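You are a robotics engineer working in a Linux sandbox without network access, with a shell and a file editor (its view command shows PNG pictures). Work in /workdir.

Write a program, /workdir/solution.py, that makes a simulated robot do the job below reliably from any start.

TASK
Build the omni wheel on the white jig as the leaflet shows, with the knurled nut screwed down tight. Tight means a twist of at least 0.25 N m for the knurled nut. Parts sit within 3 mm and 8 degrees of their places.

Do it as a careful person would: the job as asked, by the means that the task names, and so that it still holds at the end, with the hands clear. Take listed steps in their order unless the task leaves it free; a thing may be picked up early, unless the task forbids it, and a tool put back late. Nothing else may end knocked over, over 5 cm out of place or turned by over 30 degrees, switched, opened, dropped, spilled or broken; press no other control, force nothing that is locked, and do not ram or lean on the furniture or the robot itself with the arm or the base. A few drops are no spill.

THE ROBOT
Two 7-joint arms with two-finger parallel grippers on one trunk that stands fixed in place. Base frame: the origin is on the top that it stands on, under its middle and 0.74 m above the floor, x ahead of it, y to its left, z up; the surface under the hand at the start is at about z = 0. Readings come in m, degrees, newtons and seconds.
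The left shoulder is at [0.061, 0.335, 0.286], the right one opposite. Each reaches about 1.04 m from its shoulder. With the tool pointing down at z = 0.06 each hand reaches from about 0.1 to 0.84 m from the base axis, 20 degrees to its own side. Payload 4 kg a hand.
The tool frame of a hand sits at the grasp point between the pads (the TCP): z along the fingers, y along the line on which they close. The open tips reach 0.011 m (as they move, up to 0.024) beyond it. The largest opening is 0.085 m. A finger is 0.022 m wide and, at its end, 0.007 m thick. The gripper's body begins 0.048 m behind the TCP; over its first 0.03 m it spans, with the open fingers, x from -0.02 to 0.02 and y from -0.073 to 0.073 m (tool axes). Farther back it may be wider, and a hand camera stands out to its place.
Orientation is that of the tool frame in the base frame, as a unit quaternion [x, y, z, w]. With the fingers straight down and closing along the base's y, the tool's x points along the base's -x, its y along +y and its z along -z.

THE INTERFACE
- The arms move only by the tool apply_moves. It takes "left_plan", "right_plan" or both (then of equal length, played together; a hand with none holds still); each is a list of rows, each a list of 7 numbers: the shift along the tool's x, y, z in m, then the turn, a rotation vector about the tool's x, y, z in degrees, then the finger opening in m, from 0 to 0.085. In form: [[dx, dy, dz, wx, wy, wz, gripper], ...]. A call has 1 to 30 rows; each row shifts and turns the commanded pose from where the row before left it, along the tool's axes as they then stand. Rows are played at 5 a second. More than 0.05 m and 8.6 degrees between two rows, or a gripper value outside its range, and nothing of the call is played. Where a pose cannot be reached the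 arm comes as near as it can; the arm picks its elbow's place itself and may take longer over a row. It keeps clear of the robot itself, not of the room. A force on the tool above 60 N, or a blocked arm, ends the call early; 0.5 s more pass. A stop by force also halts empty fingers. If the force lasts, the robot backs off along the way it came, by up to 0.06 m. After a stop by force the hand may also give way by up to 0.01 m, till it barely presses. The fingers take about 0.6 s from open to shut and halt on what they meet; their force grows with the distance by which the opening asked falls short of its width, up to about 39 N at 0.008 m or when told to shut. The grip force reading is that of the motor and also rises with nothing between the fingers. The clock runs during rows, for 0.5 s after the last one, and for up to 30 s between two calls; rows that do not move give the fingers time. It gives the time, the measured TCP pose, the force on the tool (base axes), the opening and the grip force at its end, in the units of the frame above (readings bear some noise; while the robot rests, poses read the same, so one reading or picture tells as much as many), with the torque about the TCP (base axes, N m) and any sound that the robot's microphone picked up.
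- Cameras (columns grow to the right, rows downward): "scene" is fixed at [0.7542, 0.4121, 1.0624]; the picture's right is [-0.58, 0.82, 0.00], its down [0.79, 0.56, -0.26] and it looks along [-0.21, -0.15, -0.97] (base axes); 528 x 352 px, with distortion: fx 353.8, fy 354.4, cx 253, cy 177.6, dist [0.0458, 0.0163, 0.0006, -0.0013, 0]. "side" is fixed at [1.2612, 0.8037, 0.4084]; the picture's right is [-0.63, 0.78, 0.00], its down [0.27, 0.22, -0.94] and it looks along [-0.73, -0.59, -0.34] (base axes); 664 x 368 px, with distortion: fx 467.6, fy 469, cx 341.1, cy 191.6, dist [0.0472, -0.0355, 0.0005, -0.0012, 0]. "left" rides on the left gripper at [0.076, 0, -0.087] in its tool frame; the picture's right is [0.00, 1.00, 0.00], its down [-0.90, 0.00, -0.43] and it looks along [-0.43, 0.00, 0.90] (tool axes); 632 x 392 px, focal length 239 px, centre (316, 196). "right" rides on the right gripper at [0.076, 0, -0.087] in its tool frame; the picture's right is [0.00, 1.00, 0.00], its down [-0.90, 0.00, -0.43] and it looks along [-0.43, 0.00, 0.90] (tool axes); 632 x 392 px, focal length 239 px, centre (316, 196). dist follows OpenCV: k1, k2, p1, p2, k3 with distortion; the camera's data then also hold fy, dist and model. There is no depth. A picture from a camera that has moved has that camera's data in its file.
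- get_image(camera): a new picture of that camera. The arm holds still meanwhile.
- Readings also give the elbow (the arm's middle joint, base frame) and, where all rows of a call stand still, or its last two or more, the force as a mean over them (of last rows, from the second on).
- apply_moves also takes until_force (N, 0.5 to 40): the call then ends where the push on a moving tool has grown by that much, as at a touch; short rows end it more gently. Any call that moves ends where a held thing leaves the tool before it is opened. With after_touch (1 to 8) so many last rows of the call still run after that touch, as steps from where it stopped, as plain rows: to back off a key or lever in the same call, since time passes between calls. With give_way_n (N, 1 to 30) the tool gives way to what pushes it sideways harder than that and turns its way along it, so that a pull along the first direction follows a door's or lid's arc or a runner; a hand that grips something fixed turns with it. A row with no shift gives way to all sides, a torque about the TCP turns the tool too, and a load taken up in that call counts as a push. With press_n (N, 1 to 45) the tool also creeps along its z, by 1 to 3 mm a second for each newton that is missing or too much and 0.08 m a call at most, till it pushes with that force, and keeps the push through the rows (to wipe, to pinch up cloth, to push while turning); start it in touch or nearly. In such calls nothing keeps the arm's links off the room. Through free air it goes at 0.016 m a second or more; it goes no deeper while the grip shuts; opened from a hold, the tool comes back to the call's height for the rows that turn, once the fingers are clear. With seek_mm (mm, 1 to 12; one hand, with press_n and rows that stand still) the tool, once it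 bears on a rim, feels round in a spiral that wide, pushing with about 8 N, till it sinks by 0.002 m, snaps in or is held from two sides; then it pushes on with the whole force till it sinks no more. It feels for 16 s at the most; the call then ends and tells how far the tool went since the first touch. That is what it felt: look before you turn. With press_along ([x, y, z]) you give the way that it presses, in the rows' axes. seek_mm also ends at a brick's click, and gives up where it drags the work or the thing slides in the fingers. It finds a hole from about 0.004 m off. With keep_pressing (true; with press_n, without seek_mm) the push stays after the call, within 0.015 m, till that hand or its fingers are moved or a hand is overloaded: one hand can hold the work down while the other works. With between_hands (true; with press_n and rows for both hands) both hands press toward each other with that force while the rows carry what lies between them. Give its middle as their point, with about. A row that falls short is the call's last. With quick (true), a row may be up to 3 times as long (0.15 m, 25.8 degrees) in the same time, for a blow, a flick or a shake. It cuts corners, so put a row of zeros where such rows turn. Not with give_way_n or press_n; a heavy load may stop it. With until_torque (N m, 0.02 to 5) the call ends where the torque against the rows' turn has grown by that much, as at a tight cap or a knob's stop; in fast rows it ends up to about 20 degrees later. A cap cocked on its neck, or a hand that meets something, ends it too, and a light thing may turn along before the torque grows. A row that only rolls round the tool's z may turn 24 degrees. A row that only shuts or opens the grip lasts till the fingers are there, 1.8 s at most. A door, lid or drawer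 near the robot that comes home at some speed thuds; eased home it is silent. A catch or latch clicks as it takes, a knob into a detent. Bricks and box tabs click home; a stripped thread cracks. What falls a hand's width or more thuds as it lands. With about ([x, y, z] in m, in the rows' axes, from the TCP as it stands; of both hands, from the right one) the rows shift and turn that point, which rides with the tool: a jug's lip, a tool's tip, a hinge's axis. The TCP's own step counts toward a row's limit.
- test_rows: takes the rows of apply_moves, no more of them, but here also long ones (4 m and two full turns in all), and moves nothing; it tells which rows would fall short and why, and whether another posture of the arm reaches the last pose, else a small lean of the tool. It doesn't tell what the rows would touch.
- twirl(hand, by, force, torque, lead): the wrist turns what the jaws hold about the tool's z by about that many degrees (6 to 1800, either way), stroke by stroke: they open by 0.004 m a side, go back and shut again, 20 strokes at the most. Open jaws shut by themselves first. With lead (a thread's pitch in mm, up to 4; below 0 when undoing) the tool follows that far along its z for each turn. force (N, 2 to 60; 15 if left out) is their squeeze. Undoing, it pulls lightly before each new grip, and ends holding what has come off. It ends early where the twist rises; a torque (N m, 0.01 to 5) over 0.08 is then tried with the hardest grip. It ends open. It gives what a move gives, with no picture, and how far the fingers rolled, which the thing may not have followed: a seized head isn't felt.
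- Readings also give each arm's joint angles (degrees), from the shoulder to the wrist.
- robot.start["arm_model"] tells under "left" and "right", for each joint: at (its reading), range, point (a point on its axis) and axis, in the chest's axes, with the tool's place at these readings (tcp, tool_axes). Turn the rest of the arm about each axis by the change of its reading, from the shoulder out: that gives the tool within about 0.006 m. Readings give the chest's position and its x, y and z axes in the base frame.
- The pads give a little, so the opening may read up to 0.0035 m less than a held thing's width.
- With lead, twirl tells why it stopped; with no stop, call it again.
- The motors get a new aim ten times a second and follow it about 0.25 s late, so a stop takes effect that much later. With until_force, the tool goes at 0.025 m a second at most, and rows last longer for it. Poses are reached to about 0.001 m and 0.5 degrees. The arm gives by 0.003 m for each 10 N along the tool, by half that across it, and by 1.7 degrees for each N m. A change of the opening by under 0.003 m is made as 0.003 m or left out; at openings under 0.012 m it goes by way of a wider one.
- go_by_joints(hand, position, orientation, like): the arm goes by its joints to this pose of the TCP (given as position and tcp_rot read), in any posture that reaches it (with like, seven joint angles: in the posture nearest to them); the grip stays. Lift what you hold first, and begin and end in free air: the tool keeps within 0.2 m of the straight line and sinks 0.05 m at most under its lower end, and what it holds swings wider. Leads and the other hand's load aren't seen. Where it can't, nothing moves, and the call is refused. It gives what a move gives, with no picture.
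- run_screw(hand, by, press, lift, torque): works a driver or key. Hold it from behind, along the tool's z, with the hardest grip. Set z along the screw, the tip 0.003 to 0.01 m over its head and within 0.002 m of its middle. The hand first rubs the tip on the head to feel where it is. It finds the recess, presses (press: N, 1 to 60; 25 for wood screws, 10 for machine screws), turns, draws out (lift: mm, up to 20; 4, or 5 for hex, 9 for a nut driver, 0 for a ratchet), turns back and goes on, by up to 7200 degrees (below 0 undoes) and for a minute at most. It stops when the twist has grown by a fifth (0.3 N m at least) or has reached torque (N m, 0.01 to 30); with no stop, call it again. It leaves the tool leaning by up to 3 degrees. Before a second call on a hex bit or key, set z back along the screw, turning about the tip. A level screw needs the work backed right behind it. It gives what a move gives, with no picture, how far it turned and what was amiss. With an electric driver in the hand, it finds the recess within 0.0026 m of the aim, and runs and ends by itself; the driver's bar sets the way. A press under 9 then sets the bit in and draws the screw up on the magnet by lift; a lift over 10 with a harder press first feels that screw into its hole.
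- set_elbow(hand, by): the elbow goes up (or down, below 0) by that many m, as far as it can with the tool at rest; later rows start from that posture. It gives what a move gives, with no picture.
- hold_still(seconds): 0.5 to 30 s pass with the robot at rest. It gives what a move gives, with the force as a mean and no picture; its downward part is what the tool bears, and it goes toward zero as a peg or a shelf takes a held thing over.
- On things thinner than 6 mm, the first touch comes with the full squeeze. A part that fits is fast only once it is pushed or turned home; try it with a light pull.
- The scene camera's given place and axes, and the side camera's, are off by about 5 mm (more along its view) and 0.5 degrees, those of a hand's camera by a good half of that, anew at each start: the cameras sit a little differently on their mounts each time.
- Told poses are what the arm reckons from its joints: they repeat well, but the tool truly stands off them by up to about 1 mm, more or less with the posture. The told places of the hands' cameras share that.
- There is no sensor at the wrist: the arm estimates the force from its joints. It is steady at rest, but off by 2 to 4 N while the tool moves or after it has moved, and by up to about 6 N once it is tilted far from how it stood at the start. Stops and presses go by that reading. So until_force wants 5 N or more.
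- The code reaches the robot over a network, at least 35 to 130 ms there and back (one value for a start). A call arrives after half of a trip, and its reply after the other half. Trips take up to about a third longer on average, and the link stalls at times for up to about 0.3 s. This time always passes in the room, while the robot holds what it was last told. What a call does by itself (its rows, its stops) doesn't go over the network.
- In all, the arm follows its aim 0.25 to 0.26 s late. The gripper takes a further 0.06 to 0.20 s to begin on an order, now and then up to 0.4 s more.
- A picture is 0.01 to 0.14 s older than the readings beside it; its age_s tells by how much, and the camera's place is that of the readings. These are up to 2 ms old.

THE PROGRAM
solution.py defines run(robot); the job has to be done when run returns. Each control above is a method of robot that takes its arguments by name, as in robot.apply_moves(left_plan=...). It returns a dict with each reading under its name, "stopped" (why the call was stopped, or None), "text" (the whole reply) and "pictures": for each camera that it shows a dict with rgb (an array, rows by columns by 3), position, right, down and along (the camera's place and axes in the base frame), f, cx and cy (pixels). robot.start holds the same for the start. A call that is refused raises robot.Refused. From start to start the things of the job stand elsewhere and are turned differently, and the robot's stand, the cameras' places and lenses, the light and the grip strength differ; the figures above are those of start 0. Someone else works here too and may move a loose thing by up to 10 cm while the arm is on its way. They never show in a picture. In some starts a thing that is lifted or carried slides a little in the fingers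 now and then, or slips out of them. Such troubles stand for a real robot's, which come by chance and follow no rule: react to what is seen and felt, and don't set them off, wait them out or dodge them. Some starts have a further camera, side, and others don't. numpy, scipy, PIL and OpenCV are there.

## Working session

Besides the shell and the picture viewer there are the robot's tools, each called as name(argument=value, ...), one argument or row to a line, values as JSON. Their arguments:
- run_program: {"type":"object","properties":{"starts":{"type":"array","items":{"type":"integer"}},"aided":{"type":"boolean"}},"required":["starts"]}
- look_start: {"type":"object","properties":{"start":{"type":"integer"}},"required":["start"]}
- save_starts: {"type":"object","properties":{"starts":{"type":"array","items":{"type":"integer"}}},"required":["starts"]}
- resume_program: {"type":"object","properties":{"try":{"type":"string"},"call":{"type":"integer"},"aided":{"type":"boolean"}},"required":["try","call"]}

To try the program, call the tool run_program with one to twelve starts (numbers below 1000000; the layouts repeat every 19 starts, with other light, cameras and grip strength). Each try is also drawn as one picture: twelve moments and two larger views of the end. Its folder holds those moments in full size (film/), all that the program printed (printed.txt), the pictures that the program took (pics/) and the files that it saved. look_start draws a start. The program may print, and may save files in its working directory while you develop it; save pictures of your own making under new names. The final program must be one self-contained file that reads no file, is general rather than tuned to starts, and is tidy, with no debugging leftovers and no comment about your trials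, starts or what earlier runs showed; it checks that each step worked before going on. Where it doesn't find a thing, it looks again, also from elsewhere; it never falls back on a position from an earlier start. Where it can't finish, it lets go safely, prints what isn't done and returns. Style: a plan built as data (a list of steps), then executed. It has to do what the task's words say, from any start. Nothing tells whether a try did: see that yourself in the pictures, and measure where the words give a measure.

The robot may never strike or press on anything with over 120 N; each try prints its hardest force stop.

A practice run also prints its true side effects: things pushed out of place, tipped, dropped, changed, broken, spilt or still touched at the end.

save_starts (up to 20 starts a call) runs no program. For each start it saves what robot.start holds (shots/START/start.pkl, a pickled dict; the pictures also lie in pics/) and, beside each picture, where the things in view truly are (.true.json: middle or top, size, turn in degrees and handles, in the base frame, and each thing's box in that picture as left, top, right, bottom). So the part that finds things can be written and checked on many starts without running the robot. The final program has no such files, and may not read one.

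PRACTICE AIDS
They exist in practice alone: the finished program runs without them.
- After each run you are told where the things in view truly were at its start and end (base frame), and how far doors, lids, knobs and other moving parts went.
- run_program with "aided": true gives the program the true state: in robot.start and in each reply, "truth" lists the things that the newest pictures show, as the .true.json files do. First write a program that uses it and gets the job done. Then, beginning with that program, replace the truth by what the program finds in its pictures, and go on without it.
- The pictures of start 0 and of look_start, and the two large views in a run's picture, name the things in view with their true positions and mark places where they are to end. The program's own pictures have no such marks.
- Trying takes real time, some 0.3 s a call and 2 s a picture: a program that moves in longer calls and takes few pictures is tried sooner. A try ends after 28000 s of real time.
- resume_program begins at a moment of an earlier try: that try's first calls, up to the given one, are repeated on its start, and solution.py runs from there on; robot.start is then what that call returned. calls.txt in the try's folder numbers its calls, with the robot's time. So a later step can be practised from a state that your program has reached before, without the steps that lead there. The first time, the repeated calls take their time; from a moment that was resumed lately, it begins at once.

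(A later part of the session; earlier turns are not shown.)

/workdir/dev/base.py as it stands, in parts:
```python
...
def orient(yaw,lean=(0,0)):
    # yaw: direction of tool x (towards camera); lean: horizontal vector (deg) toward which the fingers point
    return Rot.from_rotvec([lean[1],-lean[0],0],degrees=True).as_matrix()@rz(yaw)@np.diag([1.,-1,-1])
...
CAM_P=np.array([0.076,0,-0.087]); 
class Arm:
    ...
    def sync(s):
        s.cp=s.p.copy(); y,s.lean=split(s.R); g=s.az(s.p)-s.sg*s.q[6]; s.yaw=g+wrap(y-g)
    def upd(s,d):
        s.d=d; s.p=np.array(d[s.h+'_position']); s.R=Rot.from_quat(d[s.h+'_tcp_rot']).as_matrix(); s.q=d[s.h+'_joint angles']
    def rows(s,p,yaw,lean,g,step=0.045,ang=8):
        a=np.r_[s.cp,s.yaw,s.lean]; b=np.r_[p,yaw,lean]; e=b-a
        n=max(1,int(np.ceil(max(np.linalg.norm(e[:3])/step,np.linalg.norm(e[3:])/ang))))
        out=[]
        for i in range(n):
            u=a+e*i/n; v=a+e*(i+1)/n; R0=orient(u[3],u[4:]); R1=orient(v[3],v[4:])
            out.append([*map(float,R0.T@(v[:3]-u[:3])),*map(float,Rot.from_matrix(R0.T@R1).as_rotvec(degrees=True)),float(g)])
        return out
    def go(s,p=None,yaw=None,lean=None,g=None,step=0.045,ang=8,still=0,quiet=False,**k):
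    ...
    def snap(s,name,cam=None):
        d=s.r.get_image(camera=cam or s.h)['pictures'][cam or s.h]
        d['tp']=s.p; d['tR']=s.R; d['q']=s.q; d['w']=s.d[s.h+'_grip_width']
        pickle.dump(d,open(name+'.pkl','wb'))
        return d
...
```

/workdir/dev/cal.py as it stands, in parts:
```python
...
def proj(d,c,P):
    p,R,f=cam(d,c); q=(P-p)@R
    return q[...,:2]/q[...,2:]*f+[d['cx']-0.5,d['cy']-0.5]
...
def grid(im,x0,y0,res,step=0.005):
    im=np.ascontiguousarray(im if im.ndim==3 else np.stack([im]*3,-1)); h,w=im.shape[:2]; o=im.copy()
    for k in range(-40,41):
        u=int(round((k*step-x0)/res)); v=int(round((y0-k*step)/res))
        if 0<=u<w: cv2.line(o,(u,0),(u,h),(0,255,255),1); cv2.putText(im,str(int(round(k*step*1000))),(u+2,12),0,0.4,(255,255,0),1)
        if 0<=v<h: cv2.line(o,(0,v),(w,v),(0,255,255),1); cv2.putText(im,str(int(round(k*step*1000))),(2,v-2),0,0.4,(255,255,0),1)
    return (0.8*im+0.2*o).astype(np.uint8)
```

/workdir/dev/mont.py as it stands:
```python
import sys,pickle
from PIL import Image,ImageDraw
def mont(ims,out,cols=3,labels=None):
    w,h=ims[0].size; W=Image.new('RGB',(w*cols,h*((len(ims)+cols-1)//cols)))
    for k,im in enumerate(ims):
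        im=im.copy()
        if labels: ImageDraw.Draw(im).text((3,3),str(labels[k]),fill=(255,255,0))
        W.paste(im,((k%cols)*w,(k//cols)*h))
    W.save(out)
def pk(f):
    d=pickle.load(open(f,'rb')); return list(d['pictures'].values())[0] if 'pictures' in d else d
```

View /workdir/t0.png

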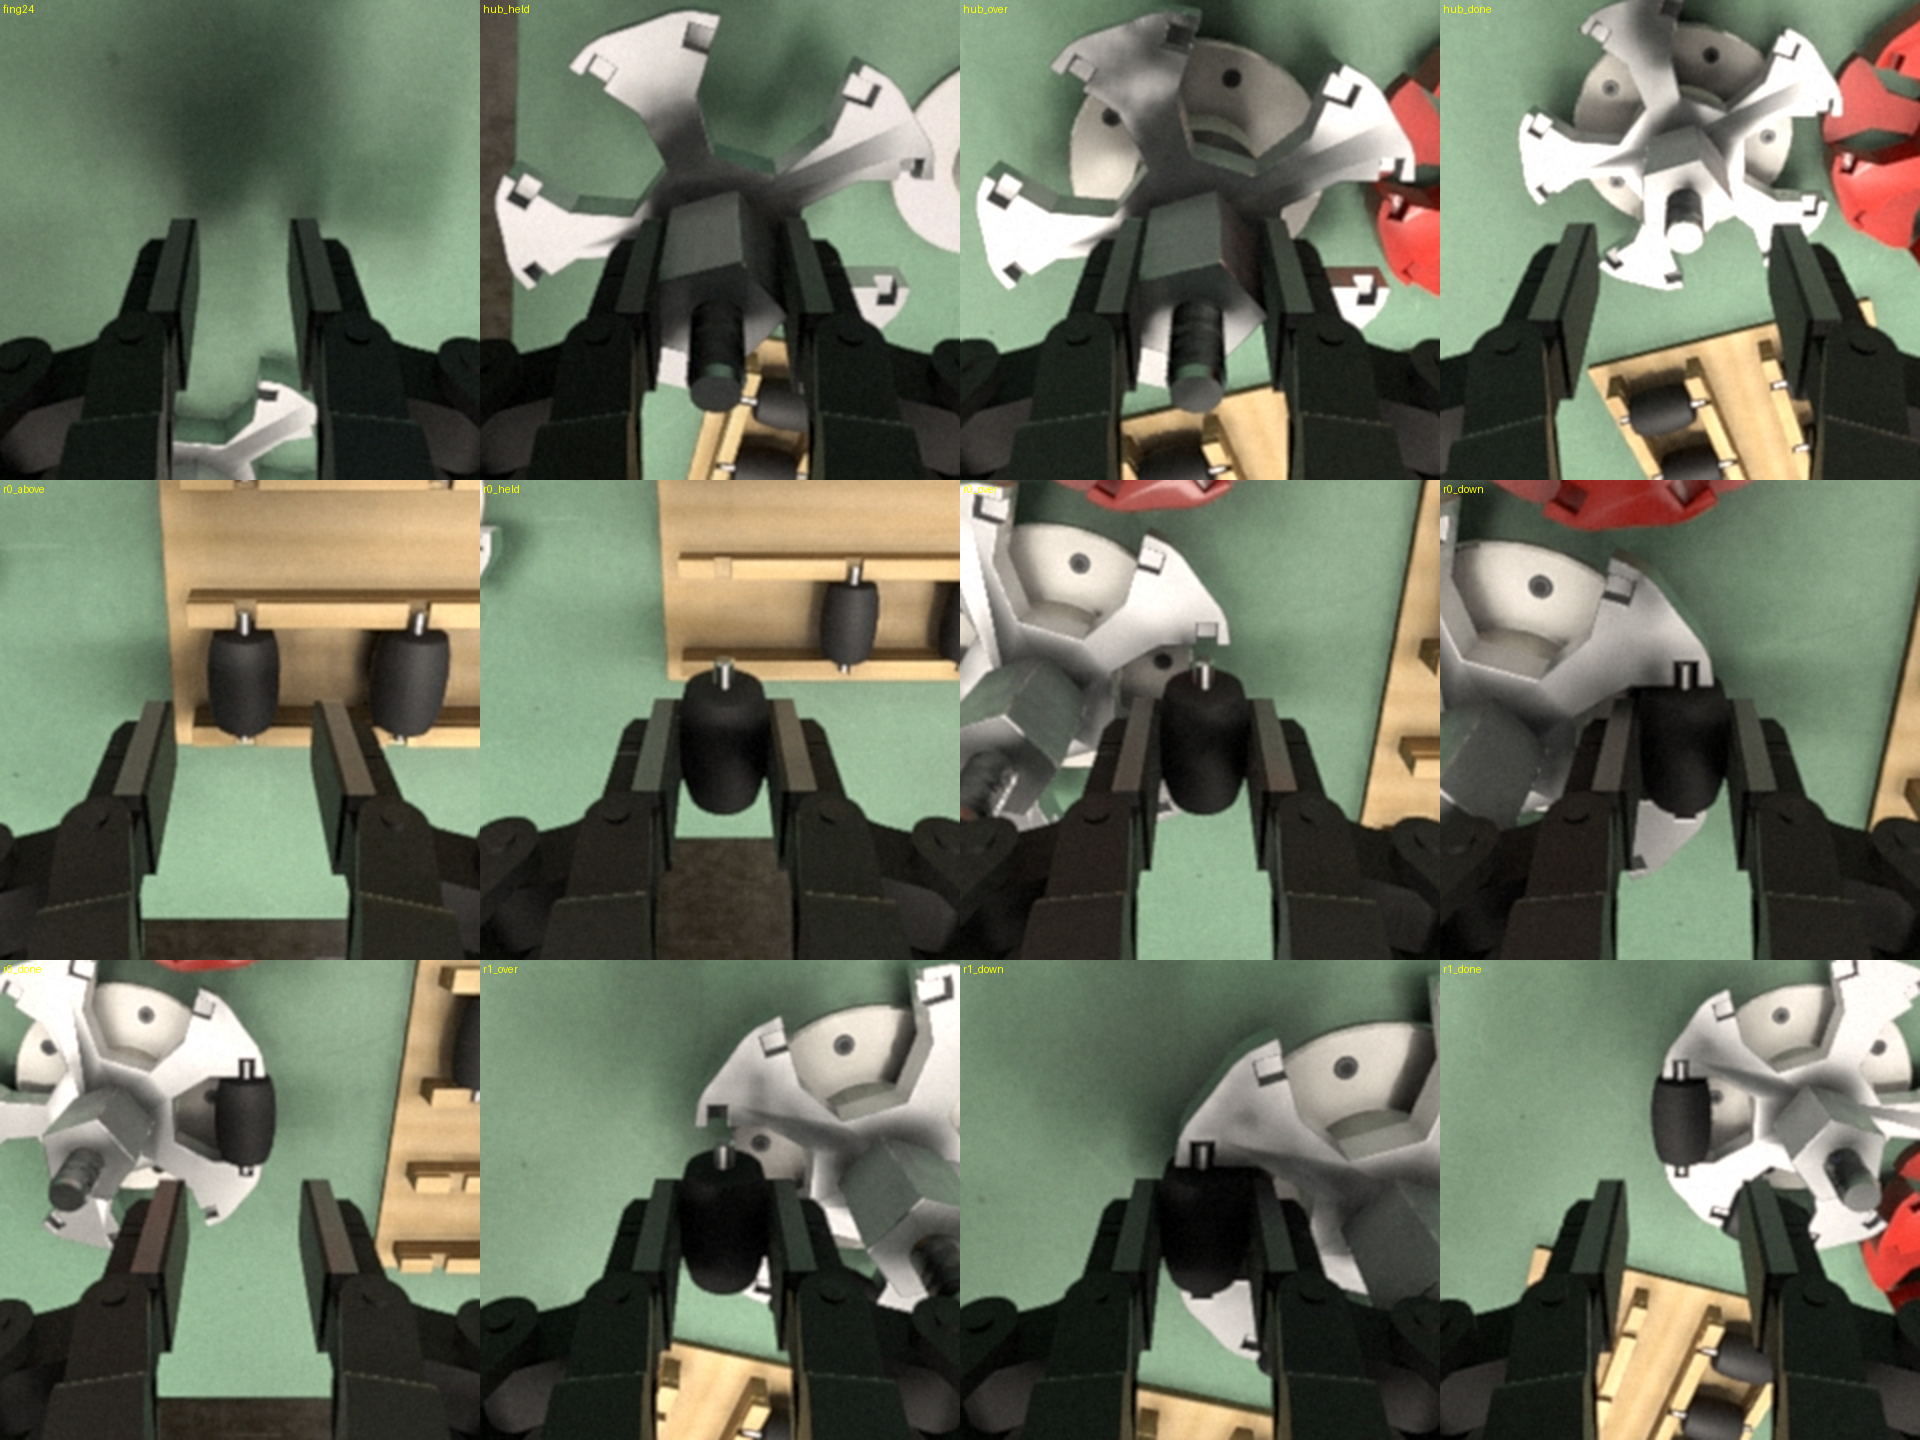

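```bash
cd /workdir
cat > dev/e5.py <<'EOF'
def run(robot):
    L=Arm(robot,'left'); Rr=Arm(robot,'right')
    Rr.go([0.376,-0.17,0.45],quiet=True)
    P=np.array([0.5,0.2,0.13])
    L.go(P,0,still=2,quiet=True)
    def mv(rows,tag='',**k):
        d=robot.apply_moves(left_plan=rows,**k); L.upd(d)
        return ((L.p-P)*1000).round(1).tolist()
    z=[0,0,0,0,0,0,0.085]
    def r(x=0,y=0,zz=0): return [x,y,zz,0,0,0,0.085]
    print('zero',[mv([z]) for i in range(5)])
    d=robot.hold_still(seconds=2); L.upd(d); print('hold',(L.p-P)*1000); print(d['text'])
    print('x+0.2',[mv([r(0.0002)]) for i in range(10)])
    print('x-0.2',[mv([r(-0.0002)]) for i in range(10)])
    print('updown',[mv([r(zz=-0.02),r(zz=0.02)]) for i in range(8)])
    print('updown still',[mv([r(zz=-0.02),r(zz=0.02),z,z,z]) for i in range(8)])
    print('up',[(mv([r(zz=-0.02)]),mv([r(zz=0.004)]*5+[z]))[1] for i in range(8)])
    print('until',[(mv([r(zz=-0.02)]),mv([r(zz=0.004)]*5,until_force=8))[1] for i in range(6)])
    print('z steps',[mv([r(zz=0.002)]) for i in range(8)])
    # side view of the left fingers
    L.sync(); L.go([0.5,0.2,0.25],90,g=0.024,still=3)
    Rr.sync(); Rr.go([0.45,-0.02,0.42],90,(0,0),quiet=True)
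    R=orient(90,(0,75)); a=R@np.array([-0.431,0,0.902]); p=np.array([0.5,0.2,0.26])-a*0.19-R@CAM_P
    print(p,robot.test_rows(right_plan=Rr.rows(p,90,(0,75),0.085,0.2,30))['text'])
    L.go([0.5,0.2,0.40],90,quiet=True)
    R=orient(90,(0,65)); a=R@np.array([-0.431,0,0.902])
    R=orient(270,(0,65)); a=R@np.array([-0.431,0,0.902]); print(a)
    Rr.go([0.45,-0.02,0.45],90,(0,60))
    R=orient(90,(0,110)); a=R@np.array([-0.431,0,0.902]); p=np.array([0.5,0.2,0.41])-a*0.19-R@CAM_P
    print(p,robot.test_rows(right_plan=Rr.rows(p,90,(0,110),0.085,0.2,30))['text'])
    Rr.go(p,90,(0,110))
    d=Rr.snap('side'); print(Rr.d['left_position'],Rr.d['left_tcp_rot'])
EOF
cat dev/base.py dev/e5.py > solution.py
```

```text
(no output)
```

run_program(
  starts=[6],
)

```text
start 6: the program ran to its end; ended at 103 s after 88 calls; force stops 0; side effects: none; picture: runs/006_start6/film.png
truly, at the start (base frame, m): hub plate middle [0.491, 0.319, 0.031], turned -151.0 degrees; middle plate middle [0.471, 0.088, 0.013], turned 166.0 degrees; cover plate middle [0.72, 0.247, 0.004], turned -148.0 degrees; thrust washer middle [0.872, 0.147, 0.004], turned 16.0 degrees; wheel roller middle [0.365, 0.259, 0.018], turned 180.0 degrees; wheel roller middle [0.312, 0.259, 0.018], turned 180.0 degrees; wheel roller middle [0.261, 0.259, 0.018], turned 180.0 degrees; wheel roller middle [0.208, 0.259, 0.018], turned 180.0 degrees; wheel roller middle [0.156, 0.259, 0.018], turned 180.0 degrees; wheel roller middle [0.365, 0.175, 0.018], turned 180.0 degrees; wheel roller middle [0.312, 0.175, 0.018], turned 180.0 degrees; wheel roller middle [0.261, 0.175, 0.018], turned 180.0 degrees; wheel roller middle [0.208, 0.175, 0.018], turned 180.0 degrees; wheel roller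 middle [0.156, 0.175, 0.018], turned 180.0 degrees; knurled nut middle [0.954, 0.076, 0.007], turned -49.0 degrees; leaflet middle [0.557, -0.176, 0.133], turned -178.0 degrees
truly, at the end (base frame, m): hub plate middle [0.491, 0.319, 0.031], turned -151.0 degrees; middle plate middle [0.471, 0.088, 0.013], turned 166.0 degrees; cover plate middle [0.72, 0.247, 0.004], turned -148.0 degrees; thrust washer middle [0.872, 0.147, 0.004], turned 16.0 degrees; wheel roller middle [0.365, 0.259, 0.018], turned 180.0 degrees; wheel roller middle [0.312, 0.259, 0.018], turned 180.0 degrees; wheel roller middle [0.261, 0.259, 0.018], turned 180.0 degrees; wheel roller middle [0.208, 0.259, 0.018], turned 180.0 degrees; wheel roller middle [0.156, 0.259, 0.018], turned 180.0 degrees; wheel roller middle [0.365, 0.175, 0.018], turned 180.0 degrees; wheel roller middle [0.312, 0.175, 0.018], turned 180.0 degrees; wheel roller middle [0.261, 0.175, 0.018], turned 180.0 degrees; wheel roller middle [0.208, 0.175, 0.018], turned 180.0 degrees; wheel roller middle [0.156, 0.175, 0.018], turned 180.0 degrees; knurled nut middle [0.954, 0.076, 0.007], turned -49.0 degrees; leaflet middle [0.557, -0.176, 0.133], turned -178.0 degrees
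, 0.003, -0.001]
left_force: [-0.4, -0.1, -0.6]
left_mean force: [-0.4, -0.15, -0.57]
left_wrist_torque: [-0.18, 0.09, -0.02]
left_grip_width: 0.0852
left_grip_force: 0.1
left_joint angles: [8.2, 32.2, -12.2, 99.0, 8.8, 49.5, -24.1]
left_elbow: [0.2819, 0.304, 0.6422]
right_position: [0.3759, -0.1693, 0.4502]
right_tcp_rot: [0.0, 1.0, 0.0, -0.001]
right_force: [-2.1, 0.0, -1.4]
right_mean force: [-1.98, 0.06, -1.51]
right_wrist_torque: [-0.02, -0.24, -0.02]
right_grip_width: 0.0852
right_grip_force: 0.1
right_joint angles: [33.3, 6.0, 7.7, 73.8, -0.9, 100.3, 154.2]
right_elbow: [0.1012, -0.31, 0.704]
chest position: [-0.0, 0.0, 0.2859]
chest axes: [[1.0, 0.0, 0.0], [0.0, 1.0, 0.0], [0.0, 0.0, 1.0]]
x+0.2 [[0.0, -0.1, 0.2], [0.0, -0.1, 0.2], [0.0, -0.1, 0.2], [0.0, -0.1, 0.2], [0.7, -0.5, 0.1], [0.7, -0.4, 0.1], [0.7, -0.4, 0.1], [1.1, 0.4, 0.3], [1.1, 0.3, 0.1], [1.1, 0.3, 0.2]]
x-0.2 [[1.1, 0.3, 0.2], [1.1, 0.3, 0.2], [1.1, 0.3, 0.2], [1.1, 0.3, 0.2], [0.5, -0.3, 0.1], [0.6, -0.3, 0.2], [0.6, -0.3, 0.1], [-0.3, 0.2, 0.2], [-0.3, 0.2, 0.1], [-0.3, 0.2, 0.1]]
updown [[-0.7, 0.3, 0.6], [-0.7, 0.2, 0.5], [-0.7, 0.2, 0.1], [-0.7, 0.2, 0.7], [-0.1, -0.1, 0.4], [-0.8, 0.1, 0.2], [-0.6, 0.1, 0.8], [-0.3, 0.0, 0.0]]
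updown still [[-0.7, 0.3, 0.5], [0.0, 0.1, 0.5], [-0.3, -0.4, 0.9], [-0.6, 0.1, 0.8], [-0.4, 0.1, 0.8], [-0.3, 0.1, 0.9], [-0.9, -0.4, 1.1], [-0.9, -0.2, 0.6]]
up [[-0.6, -0.3, -0.2], [-0.6, 0.0, 0.1], [-0.6, -0.2, 0.0], [-0.6, -0.4, 0.2], [-0.4, -0.3, -0.3], [-0.6, -0.2, -0.1], [-0.7, 0.2, -0.1], [-0.4, 0.3, -0.2]]
until [[-0.2, -0.2, 0.0], [-0.4, 0.1, -0.2], [-0.4, -0.2, -0.4], [-0.8, -0.1, -0.2], [-0.2, -0.2, 0.2], [-0.6, -0.2, -0.3]]
z steps [[-0.6, -0.3, -1.9], [-0.5, 0.0, -3.4], [-0.3, -0.2, -6.0], [-0.4, -0.3, -8.2], [0.0, -0.4, -9.4], [-0.5, -0.2, -11.3], [-0.6, -0.1, -13.4], [-0.7, -0.1, -15.6]]
l [0.5  0.2  0.25] 90 [0. 0.] err [ 0.4  0.6 -0.1] [-0.24 -0.03  0.16] F [-1.3, -0.6, 0.2] w 0.0236 t 93.8 q [  23   23   10   88   -4   69 -102]
[0.5        0.12001962 0.28752845] every row is in reach
[7.91734156e-17 9.99638095e-01 9.41698412e-03]
r [ 0.45 -0.02  0.45] 90 [ 0. 60.] err [ 0.  -0.5 -0.2] [ 0.05 -0.02 -0.25] F [0.0, -0.4, -3.1] w 0.0852 t 100.5 q [ 19  12  17  95 -65  80 104]
[0.5        0.11869424 0.38667513] every row is in reach
r [0.5    0.1187 0.3867] 90 [  0. 110.] err [ 0.2 -0.3  0.2] [0.11 0.04 0.02] F [1.3, -2.3, -0.9] w 0.0852 t 103.3 q [  19   50   -1  102 -116   98  154]
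[0.5005, 0.2005, 0.3993] [0.708, 0.706, 0.002, 0.001]
```

```bash
cd /workdir; head -c 3300 runs/006_start6/printed.txt
```

```text
zero [[0.1, -0.1, 0.2], [0.0, -0.1, 0.1], [0.0, -0.1, 0.1], [0.0, -0.1, 0.2], [0.0, -0.1, 0.2]]
hold [ 0.  -0.1  0.2]
t: 14.5
left_position: [0.5, 0.1999, 0.1302]
left_tcp_rot: [1.0, -0.001, 0.003, -0.001]
left_force: [-0.4, -0.1, -0.6]
left_mean force: [-0.4, -0.15, -0.57]
left_wrist_torque: [-0.18, 0.09, -0.02]
left_grip_width: 0.0852
left_grip_force: 0.1
left_joint angles: [8.2, 32.2, -12.2, 99.0, 8.8, 49.5, -24.1]
left_elbow: [0.2819, 0.304, 0.6422]
right_position: [0.3759, -0.1693, 0.4502]
right_tcp_rot: [0.0, 1.0, 0.0, -0.001]
right_force: [-2.1, 0.0, -1.4]
right_mean force: [-1.98, 0.06, -1.51]
right_wrist_torque: [-0.02, -0.24, -0.02]
right_grip_width: 0.0852
right_grip_force: 0.1
right_joint angles: [33.3, 6.0, 7.7, 73.8, -0.9, 100.3, 154.2]
right_elbow: [0.1012, -0.31, 0.704]
chest position: [-0.0, 0.0, 0.2859]
chest axes: [[1.0, 0.0, 0.0], [0.0, 1.0, 0.0], [0.0, 0.0, 1.0]]
x+0.2 [[0.0, -0.1, 0.2], [0.0, -0.1, 0.2], [0.0, -0.1, 0.2], [0.0, -0.1, 0.2], [0.7, -0.5, 0.1], [0.7, -0.4, 0.1], [0.7, -0.4, 0.1], [1.1, 0.4, 0.3], [1.1, 0.3, 0.1], [1.1, 0.3, 0.2]]
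x-0.2 [[1.1, 0.3, 0.2], [1.1, 0.3, 0.2], [1.1, 0.3, 0.2], [1.1, 0.3, 0.2], [0.5, -0.3, 0.1], [0.6, -0.3, 0.2], [0.6, -0.3, 0.1], [-0.3, 0.2, 0.2], [-0.3, 0.2, 0.1], [-0.3, 0.2, 0.1]]
updown [[-0.7, 0.3, 0.6], [-0.7, 0.2, 0.5], [-0.7, 0.2, 0.1], [-0.7, 0.2, 0.7], [-0.1, -0.1, 0.4], [-0.8, 0.1, 0.2], [-0.6, 0.1, 0.8], [-0.3, 0.0, 0.0]]
updown still [[-0.7, 0.3, 0.5], [0.0, 0.1, 0.5], [-0.3, -0.4, 0.9], [-0.6, 0.1, 0.8], [-0.4, 0.1, 0.8], [-0.3, 0.1, 0.9], [-0.9, -0.4, 1.1], [-0.9, -0.2, 0.6]]
up [[-0.6, -0.3, -0.2], [-0.6, 0.0, 0.1], [-0.6, -0.2, 0.0], [-0.6, -0.4, 0.2], [-0.4, -0.3, -0.3], [-0.6, -0.2, -0.1], [-0.7, 0.2, -0.1], [-0.4, 0.3, -0.2]]
until [[-0.2, -0.2, 0.0], [-0.4, 0.1, -0.2], [-0.4, -0.2, -0.4], [-0.8, -0.1, -0.2], [-0.2, -0.2, 0.2], [-0.6, -0.2, -0.3]]
z steps [[-0.6, -0.3, -1.9], [-0.5, 0.0, -3.4], [-0.3, -0.2, -6.0], [-0.4, -0.3, -8.2], [0.0, -0.4, -9.4], [-0.5, -0.2, -11.3], [-0.6, -0.1, -13.4], [-0.7, -0.1, -15.6]]
l [0.5  0.2  0.25] 90 [0. 0.] err [ 0.4  0.6 -0.1] [-0.24 -0.03  0.16] F [-1.3, -0.6, 0.2] w 0.0236 t 93.8 q [  23   23   10   88   -4   69 -102]
[0.5        0.12001962 0.28752845] every row is in reach
[7.91734156e-17 9.99638095e-01 9.41698412e-03]
r [ 0.45 -0.02  0.45] 90 [ 0. 60.] err [ 0.  -0.5 -0.2] [ 0.05 -0.02 -0.25] F [0.0, -0.4, -3.1] w 0.0852 t 100.5 q [ 19  12  17  95 -65  80 104]
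[0.5        0.11869424 0.38667513] every row is in reach
r [0.5    0.1187 0.3867] 90 [  0. 110.] err [ 0.2 -0.3  0.2] [0.11 0.04 0.02] F [1.3, -2.3, -0.9] w 0.0852 t 103.3 q [  19   50   -1  102 -116   98  154]
[0.5005, 0.2005, 0.3993] [0.708, 0.706, 0.002, 0.001]
```

```bash
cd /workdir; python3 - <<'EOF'
import sys; sys.path.insert(0,'dev')
from cal import *
d=pk('runs/006_start6/side.pkl')
res=0.0002; g=np.arange(-0.08,0.08,res); h=np.arange(0.13,-0.04,-res); X,Z=np.meshgrid(g,h)
P=np.stack([0.5005+X,np.full_like(X,0.2005+0.011),0.3993+Z],-1)
uv=proj(d,np.zeros(6),P).astype(np.float32); im=cv2.remap(d['rgb'],uv[...,0],uv[...,1],cv2.INTER_CUBIC)
im=(255*(im/255.)**0.6).astype(np.uint8)
W=Image.new('RGB',(1440,850)); W.paste(Image.fromarray(grid(im,-0.08,0.13,res,0.01)),(0,0)); W.paste(Image.fromarray(d['rgb']),(805,0)); W.save('t0.png')
EOF
```

```text
(no output)
```

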